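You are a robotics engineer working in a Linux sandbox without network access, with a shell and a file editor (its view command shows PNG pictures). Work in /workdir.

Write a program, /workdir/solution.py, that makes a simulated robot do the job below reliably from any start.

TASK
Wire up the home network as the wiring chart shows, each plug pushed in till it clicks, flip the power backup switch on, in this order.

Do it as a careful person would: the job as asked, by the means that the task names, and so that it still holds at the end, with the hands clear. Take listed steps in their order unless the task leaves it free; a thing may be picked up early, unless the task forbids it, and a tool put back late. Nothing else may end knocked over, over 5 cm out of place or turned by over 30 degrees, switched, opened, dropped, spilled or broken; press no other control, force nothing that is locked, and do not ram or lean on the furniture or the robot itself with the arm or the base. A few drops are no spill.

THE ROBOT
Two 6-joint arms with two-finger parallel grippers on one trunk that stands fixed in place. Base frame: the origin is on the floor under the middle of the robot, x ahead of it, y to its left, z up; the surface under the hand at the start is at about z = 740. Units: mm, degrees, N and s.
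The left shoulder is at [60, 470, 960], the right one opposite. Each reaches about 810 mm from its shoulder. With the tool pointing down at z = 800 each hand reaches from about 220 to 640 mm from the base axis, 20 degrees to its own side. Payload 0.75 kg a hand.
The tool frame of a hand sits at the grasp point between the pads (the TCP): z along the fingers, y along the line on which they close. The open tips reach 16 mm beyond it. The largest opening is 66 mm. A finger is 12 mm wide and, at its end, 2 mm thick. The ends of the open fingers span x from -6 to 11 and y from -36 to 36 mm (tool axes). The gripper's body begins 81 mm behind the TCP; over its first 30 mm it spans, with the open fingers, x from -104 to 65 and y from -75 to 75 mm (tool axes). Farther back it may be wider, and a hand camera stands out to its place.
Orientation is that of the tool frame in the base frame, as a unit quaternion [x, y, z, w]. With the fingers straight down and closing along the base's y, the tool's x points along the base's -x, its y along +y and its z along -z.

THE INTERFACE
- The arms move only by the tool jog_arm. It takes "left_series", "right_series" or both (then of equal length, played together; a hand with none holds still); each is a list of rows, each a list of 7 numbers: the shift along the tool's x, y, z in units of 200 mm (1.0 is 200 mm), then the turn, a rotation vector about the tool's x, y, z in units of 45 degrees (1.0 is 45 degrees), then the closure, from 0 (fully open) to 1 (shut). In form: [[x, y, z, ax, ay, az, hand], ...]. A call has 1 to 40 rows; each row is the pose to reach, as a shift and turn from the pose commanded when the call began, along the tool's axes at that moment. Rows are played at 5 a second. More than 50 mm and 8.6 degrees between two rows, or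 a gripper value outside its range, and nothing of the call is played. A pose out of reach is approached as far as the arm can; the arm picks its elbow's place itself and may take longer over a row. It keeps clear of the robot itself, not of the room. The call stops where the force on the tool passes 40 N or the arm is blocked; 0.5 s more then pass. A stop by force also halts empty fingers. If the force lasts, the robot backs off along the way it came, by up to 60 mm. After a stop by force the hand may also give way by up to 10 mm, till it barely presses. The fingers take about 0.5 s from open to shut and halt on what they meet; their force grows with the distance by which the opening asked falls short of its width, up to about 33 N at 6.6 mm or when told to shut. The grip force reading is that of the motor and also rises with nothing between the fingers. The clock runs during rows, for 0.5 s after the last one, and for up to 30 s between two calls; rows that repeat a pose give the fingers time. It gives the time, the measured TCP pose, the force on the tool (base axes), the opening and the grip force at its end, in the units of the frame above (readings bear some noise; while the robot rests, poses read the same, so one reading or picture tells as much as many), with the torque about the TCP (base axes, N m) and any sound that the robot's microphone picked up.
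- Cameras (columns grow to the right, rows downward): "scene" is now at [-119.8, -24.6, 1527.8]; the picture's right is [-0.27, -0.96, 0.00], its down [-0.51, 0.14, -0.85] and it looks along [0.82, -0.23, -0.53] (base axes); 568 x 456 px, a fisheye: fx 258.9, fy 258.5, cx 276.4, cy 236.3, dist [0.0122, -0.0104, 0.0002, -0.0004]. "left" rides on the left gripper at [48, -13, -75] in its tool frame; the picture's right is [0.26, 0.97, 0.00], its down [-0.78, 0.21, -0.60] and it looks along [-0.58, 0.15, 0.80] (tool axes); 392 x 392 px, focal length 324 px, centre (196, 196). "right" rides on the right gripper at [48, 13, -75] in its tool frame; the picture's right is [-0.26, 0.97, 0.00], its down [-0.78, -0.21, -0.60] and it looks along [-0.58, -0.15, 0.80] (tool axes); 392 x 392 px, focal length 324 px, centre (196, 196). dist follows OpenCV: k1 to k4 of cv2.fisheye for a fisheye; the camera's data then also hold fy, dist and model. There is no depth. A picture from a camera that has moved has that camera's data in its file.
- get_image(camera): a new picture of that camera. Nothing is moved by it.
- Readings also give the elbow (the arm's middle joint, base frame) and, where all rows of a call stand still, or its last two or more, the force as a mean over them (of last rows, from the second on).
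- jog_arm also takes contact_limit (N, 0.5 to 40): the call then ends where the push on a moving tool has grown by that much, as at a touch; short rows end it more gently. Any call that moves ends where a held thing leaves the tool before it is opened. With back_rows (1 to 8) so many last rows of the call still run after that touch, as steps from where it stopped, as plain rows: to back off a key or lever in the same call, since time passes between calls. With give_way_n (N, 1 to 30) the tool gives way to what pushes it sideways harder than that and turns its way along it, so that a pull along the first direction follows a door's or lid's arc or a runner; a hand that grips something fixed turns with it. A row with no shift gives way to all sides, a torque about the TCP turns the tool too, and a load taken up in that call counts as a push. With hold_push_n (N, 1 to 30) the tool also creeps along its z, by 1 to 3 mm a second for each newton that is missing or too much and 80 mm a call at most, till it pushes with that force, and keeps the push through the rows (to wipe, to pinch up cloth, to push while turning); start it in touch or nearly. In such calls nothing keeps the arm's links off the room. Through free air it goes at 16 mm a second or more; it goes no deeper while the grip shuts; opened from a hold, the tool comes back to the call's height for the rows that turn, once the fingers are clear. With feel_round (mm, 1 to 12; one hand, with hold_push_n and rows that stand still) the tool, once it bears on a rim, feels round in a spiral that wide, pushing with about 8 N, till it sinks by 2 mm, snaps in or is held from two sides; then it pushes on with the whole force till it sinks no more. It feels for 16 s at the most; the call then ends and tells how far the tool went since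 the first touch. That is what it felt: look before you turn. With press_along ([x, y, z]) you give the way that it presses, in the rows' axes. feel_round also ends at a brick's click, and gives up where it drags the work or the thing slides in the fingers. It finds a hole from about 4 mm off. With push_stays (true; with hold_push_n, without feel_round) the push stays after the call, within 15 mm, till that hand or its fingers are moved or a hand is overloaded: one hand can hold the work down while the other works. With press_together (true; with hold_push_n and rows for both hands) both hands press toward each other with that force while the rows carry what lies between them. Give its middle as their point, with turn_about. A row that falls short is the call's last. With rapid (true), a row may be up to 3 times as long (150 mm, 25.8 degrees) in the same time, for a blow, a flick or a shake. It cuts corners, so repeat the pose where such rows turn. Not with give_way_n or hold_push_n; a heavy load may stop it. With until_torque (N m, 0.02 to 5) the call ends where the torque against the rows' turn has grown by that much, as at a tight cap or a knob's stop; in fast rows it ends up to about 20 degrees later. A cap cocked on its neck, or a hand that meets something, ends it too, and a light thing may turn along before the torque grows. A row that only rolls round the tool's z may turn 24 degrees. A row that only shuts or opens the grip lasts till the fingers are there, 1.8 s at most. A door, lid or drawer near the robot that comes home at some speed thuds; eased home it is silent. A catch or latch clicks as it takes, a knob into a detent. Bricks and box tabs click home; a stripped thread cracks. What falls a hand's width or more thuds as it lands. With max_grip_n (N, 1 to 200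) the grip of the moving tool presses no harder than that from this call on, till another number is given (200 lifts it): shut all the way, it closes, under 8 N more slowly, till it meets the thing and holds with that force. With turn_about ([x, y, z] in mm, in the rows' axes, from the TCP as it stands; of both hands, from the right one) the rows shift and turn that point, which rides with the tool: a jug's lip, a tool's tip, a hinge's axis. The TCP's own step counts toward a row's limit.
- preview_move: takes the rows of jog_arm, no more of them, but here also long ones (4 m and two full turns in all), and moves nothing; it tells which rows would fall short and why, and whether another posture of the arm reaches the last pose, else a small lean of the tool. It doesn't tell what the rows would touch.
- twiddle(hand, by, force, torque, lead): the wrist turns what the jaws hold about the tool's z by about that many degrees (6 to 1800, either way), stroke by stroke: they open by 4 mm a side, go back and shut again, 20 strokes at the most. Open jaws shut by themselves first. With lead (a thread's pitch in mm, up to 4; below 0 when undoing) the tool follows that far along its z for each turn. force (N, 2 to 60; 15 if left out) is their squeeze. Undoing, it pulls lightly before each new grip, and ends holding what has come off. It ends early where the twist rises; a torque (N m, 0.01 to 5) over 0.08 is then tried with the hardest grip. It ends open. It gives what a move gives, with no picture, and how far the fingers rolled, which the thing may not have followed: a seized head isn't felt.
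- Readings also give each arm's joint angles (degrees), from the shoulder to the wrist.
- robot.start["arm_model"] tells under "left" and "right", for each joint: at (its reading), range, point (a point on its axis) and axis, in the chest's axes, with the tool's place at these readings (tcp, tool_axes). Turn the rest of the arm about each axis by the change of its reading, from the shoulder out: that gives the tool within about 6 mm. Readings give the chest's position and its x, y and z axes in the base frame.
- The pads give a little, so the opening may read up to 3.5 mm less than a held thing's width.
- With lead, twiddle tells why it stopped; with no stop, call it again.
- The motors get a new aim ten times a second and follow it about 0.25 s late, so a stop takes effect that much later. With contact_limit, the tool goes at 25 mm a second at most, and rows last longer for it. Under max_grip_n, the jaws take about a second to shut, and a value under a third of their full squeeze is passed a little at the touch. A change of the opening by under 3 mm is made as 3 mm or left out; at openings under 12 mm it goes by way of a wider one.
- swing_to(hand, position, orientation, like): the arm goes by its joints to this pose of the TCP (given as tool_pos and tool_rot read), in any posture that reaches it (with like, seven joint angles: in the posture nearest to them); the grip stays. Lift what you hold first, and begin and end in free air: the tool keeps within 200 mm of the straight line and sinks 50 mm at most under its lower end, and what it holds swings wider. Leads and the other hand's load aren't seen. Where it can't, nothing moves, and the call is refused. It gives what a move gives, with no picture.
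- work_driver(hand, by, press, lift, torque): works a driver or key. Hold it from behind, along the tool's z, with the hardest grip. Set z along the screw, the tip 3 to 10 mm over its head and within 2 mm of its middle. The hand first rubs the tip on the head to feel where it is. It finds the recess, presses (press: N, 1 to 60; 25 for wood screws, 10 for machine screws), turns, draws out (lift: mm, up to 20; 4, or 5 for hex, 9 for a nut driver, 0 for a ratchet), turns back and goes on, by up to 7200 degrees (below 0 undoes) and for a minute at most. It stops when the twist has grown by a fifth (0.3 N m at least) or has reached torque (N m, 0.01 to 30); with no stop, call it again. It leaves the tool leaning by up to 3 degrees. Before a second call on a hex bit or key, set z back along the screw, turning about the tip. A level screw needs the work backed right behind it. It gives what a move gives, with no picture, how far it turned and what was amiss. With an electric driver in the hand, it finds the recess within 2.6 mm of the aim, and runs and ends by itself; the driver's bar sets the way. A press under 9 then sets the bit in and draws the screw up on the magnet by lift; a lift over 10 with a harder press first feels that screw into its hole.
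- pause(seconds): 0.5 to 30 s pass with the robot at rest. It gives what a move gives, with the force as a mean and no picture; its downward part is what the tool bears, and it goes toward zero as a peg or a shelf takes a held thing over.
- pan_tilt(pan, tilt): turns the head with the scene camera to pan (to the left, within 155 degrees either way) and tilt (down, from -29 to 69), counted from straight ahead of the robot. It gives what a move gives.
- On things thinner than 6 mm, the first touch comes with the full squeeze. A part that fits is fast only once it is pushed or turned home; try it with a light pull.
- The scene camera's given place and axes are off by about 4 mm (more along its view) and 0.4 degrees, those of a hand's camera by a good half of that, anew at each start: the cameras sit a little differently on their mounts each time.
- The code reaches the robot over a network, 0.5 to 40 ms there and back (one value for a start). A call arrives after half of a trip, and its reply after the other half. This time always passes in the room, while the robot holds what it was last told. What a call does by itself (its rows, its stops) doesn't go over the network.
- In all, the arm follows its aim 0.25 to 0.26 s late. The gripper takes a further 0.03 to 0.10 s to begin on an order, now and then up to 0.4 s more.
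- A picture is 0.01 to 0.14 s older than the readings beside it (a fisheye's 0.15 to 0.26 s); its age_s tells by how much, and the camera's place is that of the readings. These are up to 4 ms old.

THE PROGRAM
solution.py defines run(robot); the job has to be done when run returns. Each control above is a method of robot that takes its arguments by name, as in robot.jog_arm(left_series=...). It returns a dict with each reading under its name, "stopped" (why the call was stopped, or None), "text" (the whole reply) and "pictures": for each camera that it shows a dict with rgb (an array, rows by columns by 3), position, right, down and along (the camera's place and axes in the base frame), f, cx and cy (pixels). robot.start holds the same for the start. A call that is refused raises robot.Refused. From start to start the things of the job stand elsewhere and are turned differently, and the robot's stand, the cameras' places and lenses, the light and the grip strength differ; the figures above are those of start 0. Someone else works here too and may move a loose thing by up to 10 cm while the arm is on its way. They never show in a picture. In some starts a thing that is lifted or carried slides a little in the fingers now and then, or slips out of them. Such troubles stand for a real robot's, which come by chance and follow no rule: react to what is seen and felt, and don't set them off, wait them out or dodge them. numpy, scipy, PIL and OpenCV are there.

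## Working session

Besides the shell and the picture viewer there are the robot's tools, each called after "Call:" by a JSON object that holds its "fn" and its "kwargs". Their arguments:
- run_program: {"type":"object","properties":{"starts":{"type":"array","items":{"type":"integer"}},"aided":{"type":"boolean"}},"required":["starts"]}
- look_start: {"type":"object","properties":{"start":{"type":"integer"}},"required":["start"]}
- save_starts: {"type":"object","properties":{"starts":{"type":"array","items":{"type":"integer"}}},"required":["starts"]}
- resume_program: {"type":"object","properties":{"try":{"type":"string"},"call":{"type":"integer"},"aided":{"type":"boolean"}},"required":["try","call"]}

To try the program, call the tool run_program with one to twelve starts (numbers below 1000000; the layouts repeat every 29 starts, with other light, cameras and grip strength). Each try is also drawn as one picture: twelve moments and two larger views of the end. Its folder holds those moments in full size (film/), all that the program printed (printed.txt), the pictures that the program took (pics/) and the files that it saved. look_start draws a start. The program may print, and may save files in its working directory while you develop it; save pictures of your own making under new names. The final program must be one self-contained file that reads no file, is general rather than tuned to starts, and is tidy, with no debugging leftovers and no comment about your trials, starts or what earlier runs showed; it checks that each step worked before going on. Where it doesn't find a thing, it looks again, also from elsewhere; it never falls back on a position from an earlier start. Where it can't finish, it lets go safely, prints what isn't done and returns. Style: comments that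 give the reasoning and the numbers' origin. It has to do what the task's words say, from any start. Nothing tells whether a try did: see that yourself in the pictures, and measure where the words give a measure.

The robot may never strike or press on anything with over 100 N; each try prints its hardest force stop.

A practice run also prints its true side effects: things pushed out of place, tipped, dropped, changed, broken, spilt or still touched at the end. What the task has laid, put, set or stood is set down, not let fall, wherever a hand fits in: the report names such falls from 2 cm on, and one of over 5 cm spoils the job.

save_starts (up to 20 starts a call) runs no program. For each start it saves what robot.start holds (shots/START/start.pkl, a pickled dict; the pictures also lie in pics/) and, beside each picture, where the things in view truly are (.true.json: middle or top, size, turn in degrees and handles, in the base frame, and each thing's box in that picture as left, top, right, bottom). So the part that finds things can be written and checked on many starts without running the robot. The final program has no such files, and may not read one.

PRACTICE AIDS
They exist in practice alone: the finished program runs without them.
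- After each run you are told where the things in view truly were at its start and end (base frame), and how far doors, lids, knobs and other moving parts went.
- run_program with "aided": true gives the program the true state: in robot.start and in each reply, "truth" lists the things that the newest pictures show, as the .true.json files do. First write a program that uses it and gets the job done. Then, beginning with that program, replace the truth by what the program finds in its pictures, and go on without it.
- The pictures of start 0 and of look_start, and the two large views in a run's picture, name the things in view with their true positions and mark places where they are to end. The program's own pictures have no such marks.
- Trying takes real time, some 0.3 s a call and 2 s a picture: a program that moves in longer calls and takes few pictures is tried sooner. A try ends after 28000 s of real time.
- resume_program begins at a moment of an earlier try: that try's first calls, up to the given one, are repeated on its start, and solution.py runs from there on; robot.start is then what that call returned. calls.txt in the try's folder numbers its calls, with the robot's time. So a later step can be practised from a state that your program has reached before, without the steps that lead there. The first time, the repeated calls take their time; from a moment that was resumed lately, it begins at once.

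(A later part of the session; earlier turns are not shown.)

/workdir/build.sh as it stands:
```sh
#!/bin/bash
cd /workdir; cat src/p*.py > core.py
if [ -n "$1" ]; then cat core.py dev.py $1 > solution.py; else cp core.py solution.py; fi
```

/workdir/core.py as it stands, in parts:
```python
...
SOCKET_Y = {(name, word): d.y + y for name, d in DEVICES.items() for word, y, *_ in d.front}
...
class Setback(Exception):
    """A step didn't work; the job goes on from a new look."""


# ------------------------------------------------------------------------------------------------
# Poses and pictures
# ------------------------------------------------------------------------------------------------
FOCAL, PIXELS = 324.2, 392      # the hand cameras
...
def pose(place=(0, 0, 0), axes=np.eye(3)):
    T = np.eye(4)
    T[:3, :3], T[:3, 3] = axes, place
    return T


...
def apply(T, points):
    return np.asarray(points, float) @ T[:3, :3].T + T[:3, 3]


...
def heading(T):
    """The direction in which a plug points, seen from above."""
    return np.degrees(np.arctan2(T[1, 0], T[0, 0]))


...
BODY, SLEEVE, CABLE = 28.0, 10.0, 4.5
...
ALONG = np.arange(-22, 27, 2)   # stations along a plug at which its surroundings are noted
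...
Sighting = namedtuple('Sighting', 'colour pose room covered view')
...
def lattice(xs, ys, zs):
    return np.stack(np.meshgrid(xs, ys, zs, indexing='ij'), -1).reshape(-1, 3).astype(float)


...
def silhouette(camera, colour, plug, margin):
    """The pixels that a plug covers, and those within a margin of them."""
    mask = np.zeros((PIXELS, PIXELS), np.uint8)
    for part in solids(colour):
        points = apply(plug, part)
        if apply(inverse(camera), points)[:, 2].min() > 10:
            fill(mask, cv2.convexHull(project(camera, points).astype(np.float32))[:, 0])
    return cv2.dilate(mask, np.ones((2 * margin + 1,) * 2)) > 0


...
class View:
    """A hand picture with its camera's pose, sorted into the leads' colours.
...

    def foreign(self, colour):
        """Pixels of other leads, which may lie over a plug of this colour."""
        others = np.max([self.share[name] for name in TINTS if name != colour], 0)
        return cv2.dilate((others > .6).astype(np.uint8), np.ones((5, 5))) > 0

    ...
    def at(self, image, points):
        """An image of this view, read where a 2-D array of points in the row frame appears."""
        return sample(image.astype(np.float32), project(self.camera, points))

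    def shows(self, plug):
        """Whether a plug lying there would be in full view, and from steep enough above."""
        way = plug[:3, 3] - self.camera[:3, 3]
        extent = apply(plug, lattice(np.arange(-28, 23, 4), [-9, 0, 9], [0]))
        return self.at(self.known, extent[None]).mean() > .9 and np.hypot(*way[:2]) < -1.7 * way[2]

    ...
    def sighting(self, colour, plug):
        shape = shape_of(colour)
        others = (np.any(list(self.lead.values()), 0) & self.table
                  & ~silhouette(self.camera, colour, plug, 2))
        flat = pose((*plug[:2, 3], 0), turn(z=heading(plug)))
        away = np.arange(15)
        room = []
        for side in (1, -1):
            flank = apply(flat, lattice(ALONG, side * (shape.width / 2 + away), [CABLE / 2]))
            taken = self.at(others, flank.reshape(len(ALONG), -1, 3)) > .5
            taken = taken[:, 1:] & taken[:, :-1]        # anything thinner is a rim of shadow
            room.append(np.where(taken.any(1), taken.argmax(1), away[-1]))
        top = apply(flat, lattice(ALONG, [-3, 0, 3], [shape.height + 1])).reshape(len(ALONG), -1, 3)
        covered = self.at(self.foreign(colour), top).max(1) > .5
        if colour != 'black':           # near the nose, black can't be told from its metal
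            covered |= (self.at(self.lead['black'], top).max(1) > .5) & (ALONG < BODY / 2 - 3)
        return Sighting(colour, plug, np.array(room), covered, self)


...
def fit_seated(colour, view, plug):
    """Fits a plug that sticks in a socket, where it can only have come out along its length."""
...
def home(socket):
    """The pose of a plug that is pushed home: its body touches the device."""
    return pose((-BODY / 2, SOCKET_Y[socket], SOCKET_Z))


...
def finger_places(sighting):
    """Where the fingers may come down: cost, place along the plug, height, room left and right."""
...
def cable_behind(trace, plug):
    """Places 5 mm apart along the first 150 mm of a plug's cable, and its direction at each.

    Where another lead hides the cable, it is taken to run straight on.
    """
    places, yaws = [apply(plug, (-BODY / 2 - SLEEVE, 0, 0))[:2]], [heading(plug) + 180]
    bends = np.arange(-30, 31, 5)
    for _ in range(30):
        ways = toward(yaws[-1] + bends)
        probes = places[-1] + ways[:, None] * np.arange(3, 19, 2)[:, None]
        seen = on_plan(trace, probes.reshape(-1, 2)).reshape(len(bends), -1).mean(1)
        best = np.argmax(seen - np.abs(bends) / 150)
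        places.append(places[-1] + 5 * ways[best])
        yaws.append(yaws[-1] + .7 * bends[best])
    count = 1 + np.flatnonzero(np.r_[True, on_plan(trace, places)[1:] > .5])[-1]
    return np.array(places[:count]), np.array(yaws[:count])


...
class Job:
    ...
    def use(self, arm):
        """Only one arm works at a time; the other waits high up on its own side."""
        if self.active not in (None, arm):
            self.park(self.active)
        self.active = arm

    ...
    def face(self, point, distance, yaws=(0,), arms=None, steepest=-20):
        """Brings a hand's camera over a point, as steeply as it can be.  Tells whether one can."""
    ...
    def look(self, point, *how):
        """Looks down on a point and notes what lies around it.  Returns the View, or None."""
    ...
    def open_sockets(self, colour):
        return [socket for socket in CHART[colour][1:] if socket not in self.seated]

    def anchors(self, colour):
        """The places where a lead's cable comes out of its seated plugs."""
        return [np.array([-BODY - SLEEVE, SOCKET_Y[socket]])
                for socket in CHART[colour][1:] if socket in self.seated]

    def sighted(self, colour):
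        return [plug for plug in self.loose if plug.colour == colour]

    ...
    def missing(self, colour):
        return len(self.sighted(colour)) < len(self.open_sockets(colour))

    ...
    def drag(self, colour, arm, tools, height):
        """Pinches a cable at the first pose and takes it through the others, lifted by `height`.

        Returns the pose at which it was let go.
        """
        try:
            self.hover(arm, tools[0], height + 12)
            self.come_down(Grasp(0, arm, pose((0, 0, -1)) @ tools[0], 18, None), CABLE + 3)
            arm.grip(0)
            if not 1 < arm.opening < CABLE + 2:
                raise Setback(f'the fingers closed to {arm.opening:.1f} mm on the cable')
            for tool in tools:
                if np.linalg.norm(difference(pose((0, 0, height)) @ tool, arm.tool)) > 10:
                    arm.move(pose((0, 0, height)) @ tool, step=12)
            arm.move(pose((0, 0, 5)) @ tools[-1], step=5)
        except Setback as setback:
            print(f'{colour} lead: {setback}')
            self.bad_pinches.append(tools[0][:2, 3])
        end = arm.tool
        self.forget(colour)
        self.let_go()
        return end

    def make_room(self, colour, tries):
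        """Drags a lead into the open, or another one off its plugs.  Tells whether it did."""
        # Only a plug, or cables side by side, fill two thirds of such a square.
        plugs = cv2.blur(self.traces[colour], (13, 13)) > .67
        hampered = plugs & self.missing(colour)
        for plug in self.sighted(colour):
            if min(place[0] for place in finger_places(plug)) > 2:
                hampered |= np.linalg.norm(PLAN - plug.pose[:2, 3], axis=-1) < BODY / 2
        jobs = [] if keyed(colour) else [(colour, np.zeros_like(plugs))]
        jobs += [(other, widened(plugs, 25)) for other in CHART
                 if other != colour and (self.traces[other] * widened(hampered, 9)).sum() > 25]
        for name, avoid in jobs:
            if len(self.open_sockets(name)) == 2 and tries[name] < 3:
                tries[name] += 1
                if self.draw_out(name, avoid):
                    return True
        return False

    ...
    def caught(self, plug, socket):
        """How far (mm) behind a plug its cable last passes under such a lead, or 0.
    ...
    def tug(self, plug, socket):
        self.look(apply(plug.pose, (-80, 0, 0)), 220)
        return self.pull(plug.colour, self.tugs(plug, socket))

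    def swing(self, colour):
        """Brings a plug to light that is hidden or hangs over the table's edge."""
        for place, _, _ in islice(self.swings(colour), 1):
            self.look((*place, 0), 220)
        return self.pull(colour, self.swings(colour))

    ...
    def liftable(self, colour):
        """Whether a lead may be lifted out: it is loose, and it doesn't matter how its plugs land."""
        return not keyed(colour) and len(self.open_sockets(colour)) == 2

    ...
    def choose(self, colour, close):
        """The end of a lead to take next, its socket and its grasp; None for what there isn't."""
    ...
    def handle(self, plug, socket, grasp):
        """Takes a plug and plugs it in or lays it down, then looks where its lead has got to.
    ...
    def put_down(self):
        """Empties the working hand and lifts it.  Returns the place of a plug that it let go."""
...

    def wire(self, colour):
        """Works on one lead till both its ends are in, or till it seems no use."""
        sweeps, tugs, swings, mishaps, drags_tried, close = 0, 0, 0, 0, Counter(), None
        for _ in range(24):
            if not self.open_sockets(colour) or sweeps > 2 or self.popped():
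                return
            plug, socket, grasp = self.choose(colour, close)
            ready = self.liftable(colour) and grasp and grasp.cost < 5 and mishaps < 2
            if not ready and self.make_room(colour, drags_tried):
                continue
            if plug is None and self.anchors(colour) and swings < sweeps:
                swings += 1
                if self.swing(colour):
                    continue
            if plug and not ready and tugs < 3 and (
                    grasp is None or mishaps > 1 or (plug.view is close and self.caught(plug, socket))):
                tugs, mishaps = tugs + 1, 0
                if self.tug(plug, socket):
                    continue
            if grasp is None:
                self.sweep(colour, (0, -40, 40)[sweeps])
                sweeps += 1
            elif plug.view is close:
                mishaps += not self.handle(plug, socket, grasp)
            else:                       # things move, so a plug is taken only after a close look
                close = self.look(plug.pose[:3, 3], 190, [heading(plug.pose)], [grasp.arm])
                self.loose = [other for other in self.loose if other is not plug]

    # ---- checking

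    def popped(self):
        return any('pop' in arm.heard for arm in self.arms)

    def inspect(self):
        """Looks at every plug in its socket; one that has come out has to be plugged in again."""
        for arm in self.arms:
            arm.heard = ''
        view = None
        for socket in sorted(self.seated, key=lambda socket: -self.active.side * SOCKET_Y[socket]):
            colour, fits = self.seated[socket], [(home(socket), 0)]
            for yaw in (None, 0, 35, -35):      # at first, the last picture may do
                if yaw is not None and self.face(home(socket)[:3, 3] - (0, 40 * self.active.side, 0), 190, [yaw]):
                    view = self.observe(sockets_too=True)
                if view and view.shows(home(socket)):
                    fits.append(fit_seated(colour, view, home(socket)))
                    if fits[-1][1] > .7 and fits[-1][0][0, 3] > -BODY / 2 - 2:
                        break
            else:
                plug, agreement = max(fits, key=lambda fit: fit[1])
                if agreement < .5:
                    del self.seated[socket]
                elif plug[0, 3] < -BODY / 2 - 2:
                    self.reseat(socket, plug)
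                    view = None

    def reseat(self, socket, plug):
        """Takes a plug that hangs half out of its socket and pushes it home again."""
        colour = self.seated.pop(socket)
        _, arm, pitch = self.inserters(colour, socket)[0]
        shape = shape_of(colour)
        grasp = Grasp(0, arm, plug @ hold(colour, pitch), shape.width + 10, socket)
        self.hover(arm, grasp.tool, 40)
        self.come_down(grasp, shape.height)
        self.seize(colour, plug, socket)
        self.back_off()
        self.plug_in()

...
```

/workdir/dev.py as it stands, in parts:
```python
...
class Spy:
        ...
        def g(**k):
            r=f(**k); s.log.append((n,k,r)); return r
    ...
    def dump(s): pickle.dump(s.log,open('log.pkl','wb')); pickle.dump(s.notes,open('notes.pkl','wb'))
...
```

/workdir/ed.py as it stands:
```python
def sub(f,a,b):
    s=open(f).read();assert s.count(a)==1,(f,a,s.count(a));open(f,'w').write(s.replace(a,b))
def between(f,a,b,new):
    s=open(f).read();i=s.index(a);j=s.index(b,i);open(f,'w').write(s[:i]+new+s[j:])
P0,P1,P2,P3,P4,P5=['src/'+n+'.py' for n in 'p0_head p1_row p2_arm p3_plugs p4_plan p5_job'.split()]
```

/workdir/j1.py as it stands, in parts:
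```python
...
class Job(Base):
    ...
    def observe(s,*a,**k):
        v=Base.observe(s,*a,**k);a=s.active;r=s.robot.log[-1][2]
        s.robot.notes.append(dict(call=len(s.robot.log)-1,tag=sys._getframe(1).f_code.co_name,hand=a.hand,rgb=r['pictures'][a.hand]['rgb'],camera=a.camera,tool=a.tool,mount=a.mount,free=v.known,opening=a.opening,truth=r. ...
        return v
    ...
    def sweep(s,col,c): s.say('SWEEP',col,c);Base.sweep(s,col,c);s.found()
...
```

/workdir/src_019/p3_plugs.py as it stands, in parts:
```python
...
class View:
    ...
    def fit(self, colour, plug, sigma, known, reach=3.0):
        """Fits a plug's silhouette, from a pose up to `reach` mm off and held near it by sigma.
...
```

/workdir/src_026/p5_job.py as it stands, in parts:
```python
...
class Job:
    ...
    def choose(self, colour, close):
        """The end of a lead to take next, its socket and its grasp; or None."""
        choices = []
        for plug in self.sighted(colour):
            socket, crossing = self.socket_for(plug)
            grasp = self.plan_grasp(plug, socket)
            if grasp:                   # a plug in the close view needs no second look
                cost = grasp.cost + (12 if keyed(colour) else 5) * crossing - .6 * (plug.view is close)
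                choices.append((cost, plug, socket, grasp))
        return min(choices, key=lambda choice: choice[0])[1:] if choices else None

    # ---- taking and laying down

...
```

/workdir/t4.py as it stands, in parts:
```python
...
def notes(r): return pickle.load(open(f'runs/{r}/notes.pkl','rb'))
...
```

View /workdir/v/a.png

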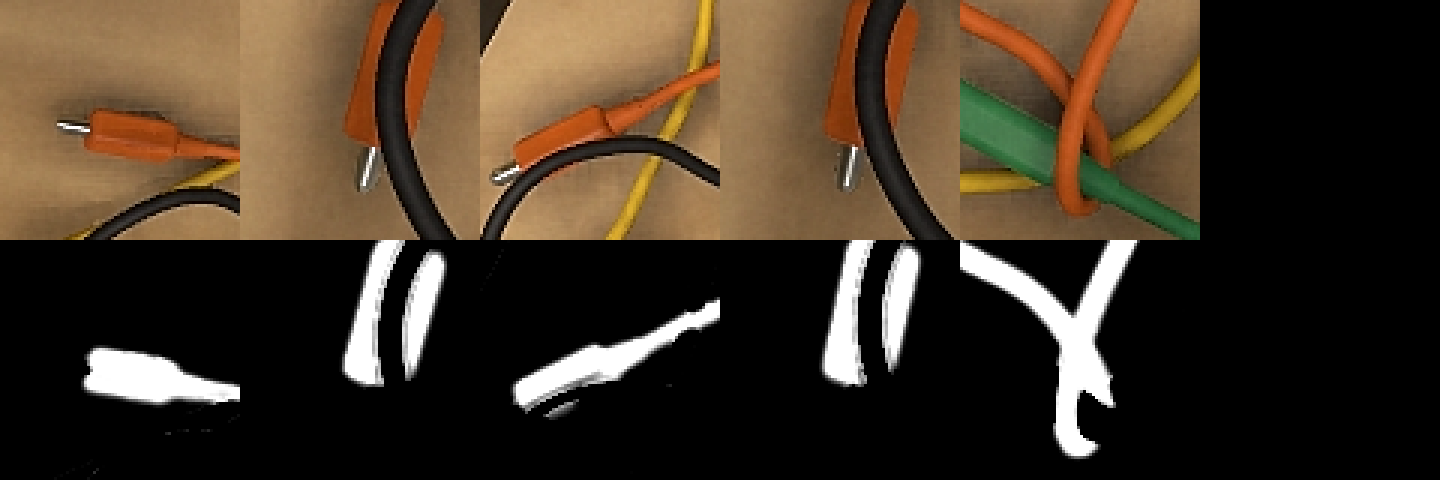

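```bash
cd /workdir && cat t29.py t4.py; cat > t37.py <<'E'
from t4 import *
import glob,collections
D=collections.defaultdict(list)
NOSE=dict(yellow=13,blue=13,orange=10,black=10,purple=9,green=14)
for d in sorted(glob.glob('runs/033_*')+glob.glob('runs/030_*')+glob.glob('runs/028_*')):
    for n in notes(d[5:]):
        if n['tag']!='inspect': continue
        v=C.View(n['rgb'],n['camera'],n['free'],True)
        for s,c in n['seated'].items():
            if not v.shows(C.home(s)): continue
            T=[t['centre']-n['origin'] for t in n['truth'] or [] if t['name'].startswith(c) and t['name'].endswith('plug') and abs((t['centre']-n['origin'])[1]-C.SOCKET_Y[s])<5]
            if not T: continue
            p,a=C.fit_seated(c,v,C.home(s));true=T[0][0]+14-(NOSE[c]-10)/2
            way=C.home(s)[:3,3]-n['camera'][:3,3]
            D[s].append((p[0,3]+14,a,true,*way));
            if true<-2: print(d,s,round(p[0,3]+14,1),round(a,2),true)
for s,v in D.items():
    v=np.array(v);g=v[v[:,1]>.7];e=g[:,0]-g[:,2]
    print(s,len(v),len(g),'fit',np.percentile(g[:,0],[0,10,50,90,100]).round(1),'err mean %.2f sd %.2f'%(e.mean(),e.std()))
pickle.dump(dict(D),open('seat.pkl','wb'))
E
python t37.py
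```

```text
from t4 import *
import glob
for d in sorted(glob.glob('runs/'+sys.argv[1]+'*'))[:int(sys.argv[2])]:
    N=[n for n in notes(d[5:]) if n['tag']=='inspect'];out={}
    for n in N:
        if len(n['seated'])<11: continue
        v=C.View(n['rgb'],n['camera'],n['free'],True)
        for k,c in n['seated'].items():
            if v.shows(C.home(k)):
                p,a=C.fit_seated(c,v,C.home(k));out.setdefault((C.SOCKET_Y[k],c[:3]),[]).append(f'{p[0,3]+14:.1f}/{a*100:.0f}')
    print(d[5:],*[f'{c}:'+','.join(v) for (y,c),v in sorted(out.items())])
from tools import *
import core as C, sys
def notes(r): return pickle.load(open(f'runs/{r}/notes.pkl','rb'))
def mosaic(N,z=5):
    X,Y=np.meshgrid(np.arange(20,-330,-1.),np.arange(480,-490,-1.),indexing='ij');P=np.dstack([X,Y,0*X+z])
    out=np.zeros(X.shape+(3,),np.uint8);best=np.full(X.shape,1e9)
    for n in N:
        uv=C.project(n['camera'],P);ok=C.sample(n['free'].astype(np.float32),uv)>.99
        d=np.hypot(*(P-n['camera'][:3,3])[...,:2].transpose(2,0,1));m=ok&(d<best)
        out[m]=C.sample(n['rgb'],uv)[m];best[m]=d[m]
    return out
if __name__=='__main__':
    ims=[]
    for s in range(10):
        N=[n for n in notes(f'018_start{s}') if n['tag']=='survey'];ims.append(mosaic(N))
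        print(s,[(n['hand'][0],n['count']) for n in N])
    save('a',grid(ims,2))
runs/028_start16 ('modem', '9V') -2.1 0.97 -3.0
runs/028_start16 ('modem', '9V') -2.4 0.96 -3.0
runs/028_start16 ('modem', '9V') -1.7 0.94 -3.0
runs/030_start11 ('router', 'LAN 1') 0.1 0.99 -2.5
runs/030_start11 ('router', 'LAN 1') -0.8 0.97 -2.5
runs/030_start11 ('router', 'LAN 1') -0.5 0.97 -2.5
runs/030_start16 ('modem', '9V') -1.9 0.99 -3.0
runs/030_start16 ('modem', '9V') -1.6 0.98 -3.0
runs/030_start2 ('mini computer', 'LAN') -1.4 0.91 -3.5
('desk speaker', 'IN') 19 19 fit [-0.3 -0.3  0.   1.   1.6] err mean 0.17 sd 0.51
('desktop disk', 'USB') 22 22 fit [-0.5 -0.3  0.1  0.3  0.9] err mean 0.51 sd 0.39
('mini computer', 'AUDIO') 22 22 fit [-0.2  0.2  1.1  1.5  3.4] err mean 1.09 sd 0.73
('mini computer', 'LAN') 23 23 fit [-1.4  0.3  1.1  1.8  1.9] err mean 1.55 sd 0.58
('mini computer', 'USB') 24 24 fit [-0.6  0.1  0.8  1.5  2.2] err mean 1.33 sd 0.59
('router', 'LAN 1') 40 40 fit [-0.8  0.   0.6  1.3  1.8] err mean 1.54 sd 0.53
('router', 'WAN') 44 44 fit [-3.6 -0.9  0.   0.6  1. ] err mean 0.50 sd 0.73
('router', '12V') 43 43 fit [-0.7  0.   1.   2.6  3.5] err mean 1.35 sd 0.89
('power backup', '12V') 43 43 fit [-0.6 -0.1  0.6  1.5  2.2] err mean 1.07 sd 0.75
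('power backup', '9V') 42 42 fit [-0.2  0.3  0.7  1.1  3.4] err mean 0.82 sd 0.56
('modem', '9V') 42 42 fit [-2.4 -1.5  0.4  0.8  2.1] err mean 0.64 sd 0.42
('modem', 'LAN') 23 23 fit [-1.9 -0.5  0.1  0.6  1. ] err mean 0.56 sd 0.41
```

```bash
cd /workdir && cp -r src src_033 && cat > /tmp/e.py <<'E'
from ed import *
between(P3,"        top = apply(flat, lattice(ALONG, [-3, 0, 3]","        return Sighting(colour, plug","""        top = lattice(np.minimum(ALONG, BODY / 2 + shape.nose - 2), [-3, 0, 3], [shape.height + 1])
        # Sleeve and nose are thin, so a cable that passes under them shows right beside them.
        top[np.abs(top[:, 0]) > BODY / 2] *= (1, 0, .65)
        top = apply(flat, top).reshape(len(ALONG), -1, 3)
        covered = self.at(self.foreign(colour, 0), top).max(1) > .5
        if colour != 'black':           # near the nose, black can't be told from its metal
            covered |= (self.at(self.lead['black'], top).max(1) > .5) & (ALONG < BODY / 2 - 3)
""")
sub(P3,'''    def foreign(self, colour):
        """Pixels of other leads, which may lie over a plug of this colour."""''','''    def foreign(self, colour, margin=2):
        """Pixels of other leads, which may lie over a plug of this colour."""''')
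sub(P3,"np.ones((5, 5))) > 0","np.ones((2 * margin + 1,) * 2)) > 0")
sub(P5,"def make_room(self, colour, tries):","def make_room(self, colour, tries, mishaps):")
sub(P5,"""            if min(place[0] for place in finger_places(plug)) > 2:
""","""            # Dragging may tangle leads, so a plug that is only hemmed in is first tried from above.
            if min(place[0] for place in finger_places(plug)) > (2 if mishaps else 3.2):
""")
between(P5,"    def wire(self, colour):","    # ---- checking",'''    def look_closely(self, plug, arm):
        """Things move, so a plug is taken only after a close look.  Returns that View."""
        view = self.look(plug.pose[:3, 3], 190, [heading(plug.pose)], [arm])
        self.loose = [other for other in self.loose if other is not plug]
        found = any(np.linalg.norm((new.pose - plug.pose)[:2, 3]) < 25 for new in self.sighted(plug.colour))
        body = apply(plug.pose, lattice(np.arange(-12, 13, 2), np.arange(-4, 5, 2), [0]))
        if view and not found and view.at(view.lead[plug.colour], body[None]).mean() > .25:
            # It is still there, but something hangs over it.
            self.loose.append(plug._replace(view=view, covered=np.ones(len(ALONG), bool)))
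        return view

    def wire(self, colour):
        """Works on one lead till both its ends are in, or till it seems no use."""
        sweeps, tugs, swings, mishaps, drags_tried, close = 0, 0, 0, 0, Counter(), None
        for _ in range(24):
            if not self.open_sockets(colour) or sweeps > 2 or self.popped():
                return
            plug, socket, grasp = self.choose(colour, close)
            if grasp and plug.view is not close and not self.missing(colour):
                close = self.look_closely(plug, grasp.arm)
                continue
            ready = self.liftable(colour) and grasp and grasp.cost < 5 and mishaps < 2
            if not ready and self.make_room(colour, drags_tried, mishaps):
                continue
            if plug is None and self.anchors(colour) and swings < sweeps:
                swings += 1
                if self.swing(colour):
                    continue
            if plug and not ready and tugs < 3 and (grasp is None or mishaps > 1 or (
                    plug.view is close and (grasp.cost > 8 or self.caught(plug, socket)))):
                tugs, mishaps = tugs + 1, 0
                if self.tug(plug, socket):
                    continue
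            if grasp is None:
                self.sweep(colour, (0, -40, 40)[sweeps])
                sweeps += 1
            elif plug.view is close:
                mishaps += not self.handle(plug, socket, grasp)
            else:
                close = self.look_closely(plug, grasp.arm)

''')
between(P5,"            colour, fits = self.seated[socket], [(home(socket), 0)]","    def reseat(",'''            colour, fits = self.seated[socket], []
            for yaw in (None, 0, 35, -35):      # at first, the last picture may do
                if yaw is not None and self.face(home(socket)[:3, 3] - (0, 40 * self.active.side, 0), 190, [yaw]):
                    view = self.observe(sockets_too=True)
                if view and view.shows(home(socket)):
                    fits.append(fit_seated(colour, view, home(socket)))
                # Plugs that are home are seen at -1 to 2 mm, those that are 3 mm out at about -2.
                depths = [plug[0, 3] + BODY / 2 for plug, agreement in fits if agreement > .7]
                if depths and np.median(depths) > -.75:
                    break
            plug, agreement = max(fits, key=lambda fit: fit[1], default=(None, 0))
            if agreement < .5:
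                del self.seated[socket]
            elif np.median(depths or plug[0, 3] + BODY / 2) < -1.25:
                self.reseat(socket, plug)
                view = None

''')
sub(P0,'''    """A step didn't work; the job goes on from a new look."""
''','''    """A step didn't work; the job goes on from a new look."""


# A picture that shows too little for a fit is a setback like any other.
TROUBLES = (Setback, ValueError, IndexError, cv2.error)
''')
sub(P5,"""            except Setback as setback:
                print(f'Setback: {setback}')
                self.put_down()""","""            except TROUBLES as setback:
                print(f'Setback: {setback}')
                self.put_down()""")
sub(P5,"""    except Setback as setback:
        print(f'Stopped: {setback}')""","""    except TROUBLES as setback:
        print(f'Stopped: {setback}')""")
sub(P5,"""    except Setback as setback:
        print(f'The hand could not""","""    except TROUBLES as setback:
        print(f'The hand could not""")
E
cp /tmp/e.py e_b.py && python e_b.py && cat ed.py && cat dev.py && ./build.sh j1.py && python -c "import core"
```

```text
def sub(f,a,b):
    s=open(f).read();assert s.count(a)==1,(f,a,s.count(a));open(f,'w').write(s.replace(a,b))
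def between(f,a,b,new):
    s=open(f).read();i=s.index(a);j=s.index(b,i);open(f,'w').write(s[:i]+new+s[j:])
P0,P1,P2,P3,P4,P5=['src/'+n+'.py' for n in 'p0_head p1_row p2_arm p3_plugs p4_plan p5_job'.split()]

import pickle, time, traceback
np.set_printoptions(precision=2,suppress=True,linewidth=170)
class Spy:
    def __init__(s,robot): s._r=robot; s.start=robot.start; s.Refused=robot.Refused; s.log=[('start',{},robot.start)]; s.notes=[]
    def __getattr__(s,n):
        f=getattr(s._r,n)
        def g(**k):
            r=f(**k); s.log.append((n,k,r)); return r
        return g
    def dump(s): pickle.dump(s.log,open('log.pkl','wb')); pickle.dump(s.notes,open('notes.pkl','wb'))
def wrap(fn):
    def run(robot):
        spy=Spy(robot)
        try: fn(spy)
        except Exception: print(traceback.format_exc()[-900:])
        finally: spy.dump()
    return run
import os
START=int(os.getcwd().split('start')[-1]) if 'start' in os.getcwd() else 0
YOFFS={2:-100,3:-50,11:100,12:50,14:-100,17:-50,19:100}
ORIGIN=np.array([548,85+YOFFS.get(START%29,0),740.])
```

```bash
cd /workdir && cat > e_b.py <<'E'
from ed import *
sub(P5,"if grasp and plug.view is not close and not self.missing(colour):","if grasp and plug.view is not close:")
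sub(P5,"""            if plug and not ready and tugs < 3 and (grasp is None or mishaps > 1 or (
                    plug.view is close and (grasp.cost > 8 or self.caught(plug, socket)))):
""","""            if plug and not ready and tugs < 3 and (
                    grasp is None or grasp.cost > 8 or mishaps > 1 or self.caught(plug, socket)):
""")
sub(P5,"""            if grasp is None:
                self.sweep(colour, (0, -40, 40)[sweeps])
                sweeps += 1
            elif plug.view is close:
                mishaps += not self.handle(plug, socket, grasp)
            else:
                close = self.look_closely(plug, grasp.arm)
""","""            if grasp:
                mishaps += not self.handle(plug, socket, grasp)
            else:
                self.sweep(colour, (0, -40, 40)[sweeps])
                sweeps += 1
""")
sub(P5,"        for _ in range(24):\n            if not self.open","        for _ in range(30):\n            if not self.open")
E
python e_b.py && ./build.sh j1.py && python -c "import core"
```

```text
(no output)
```

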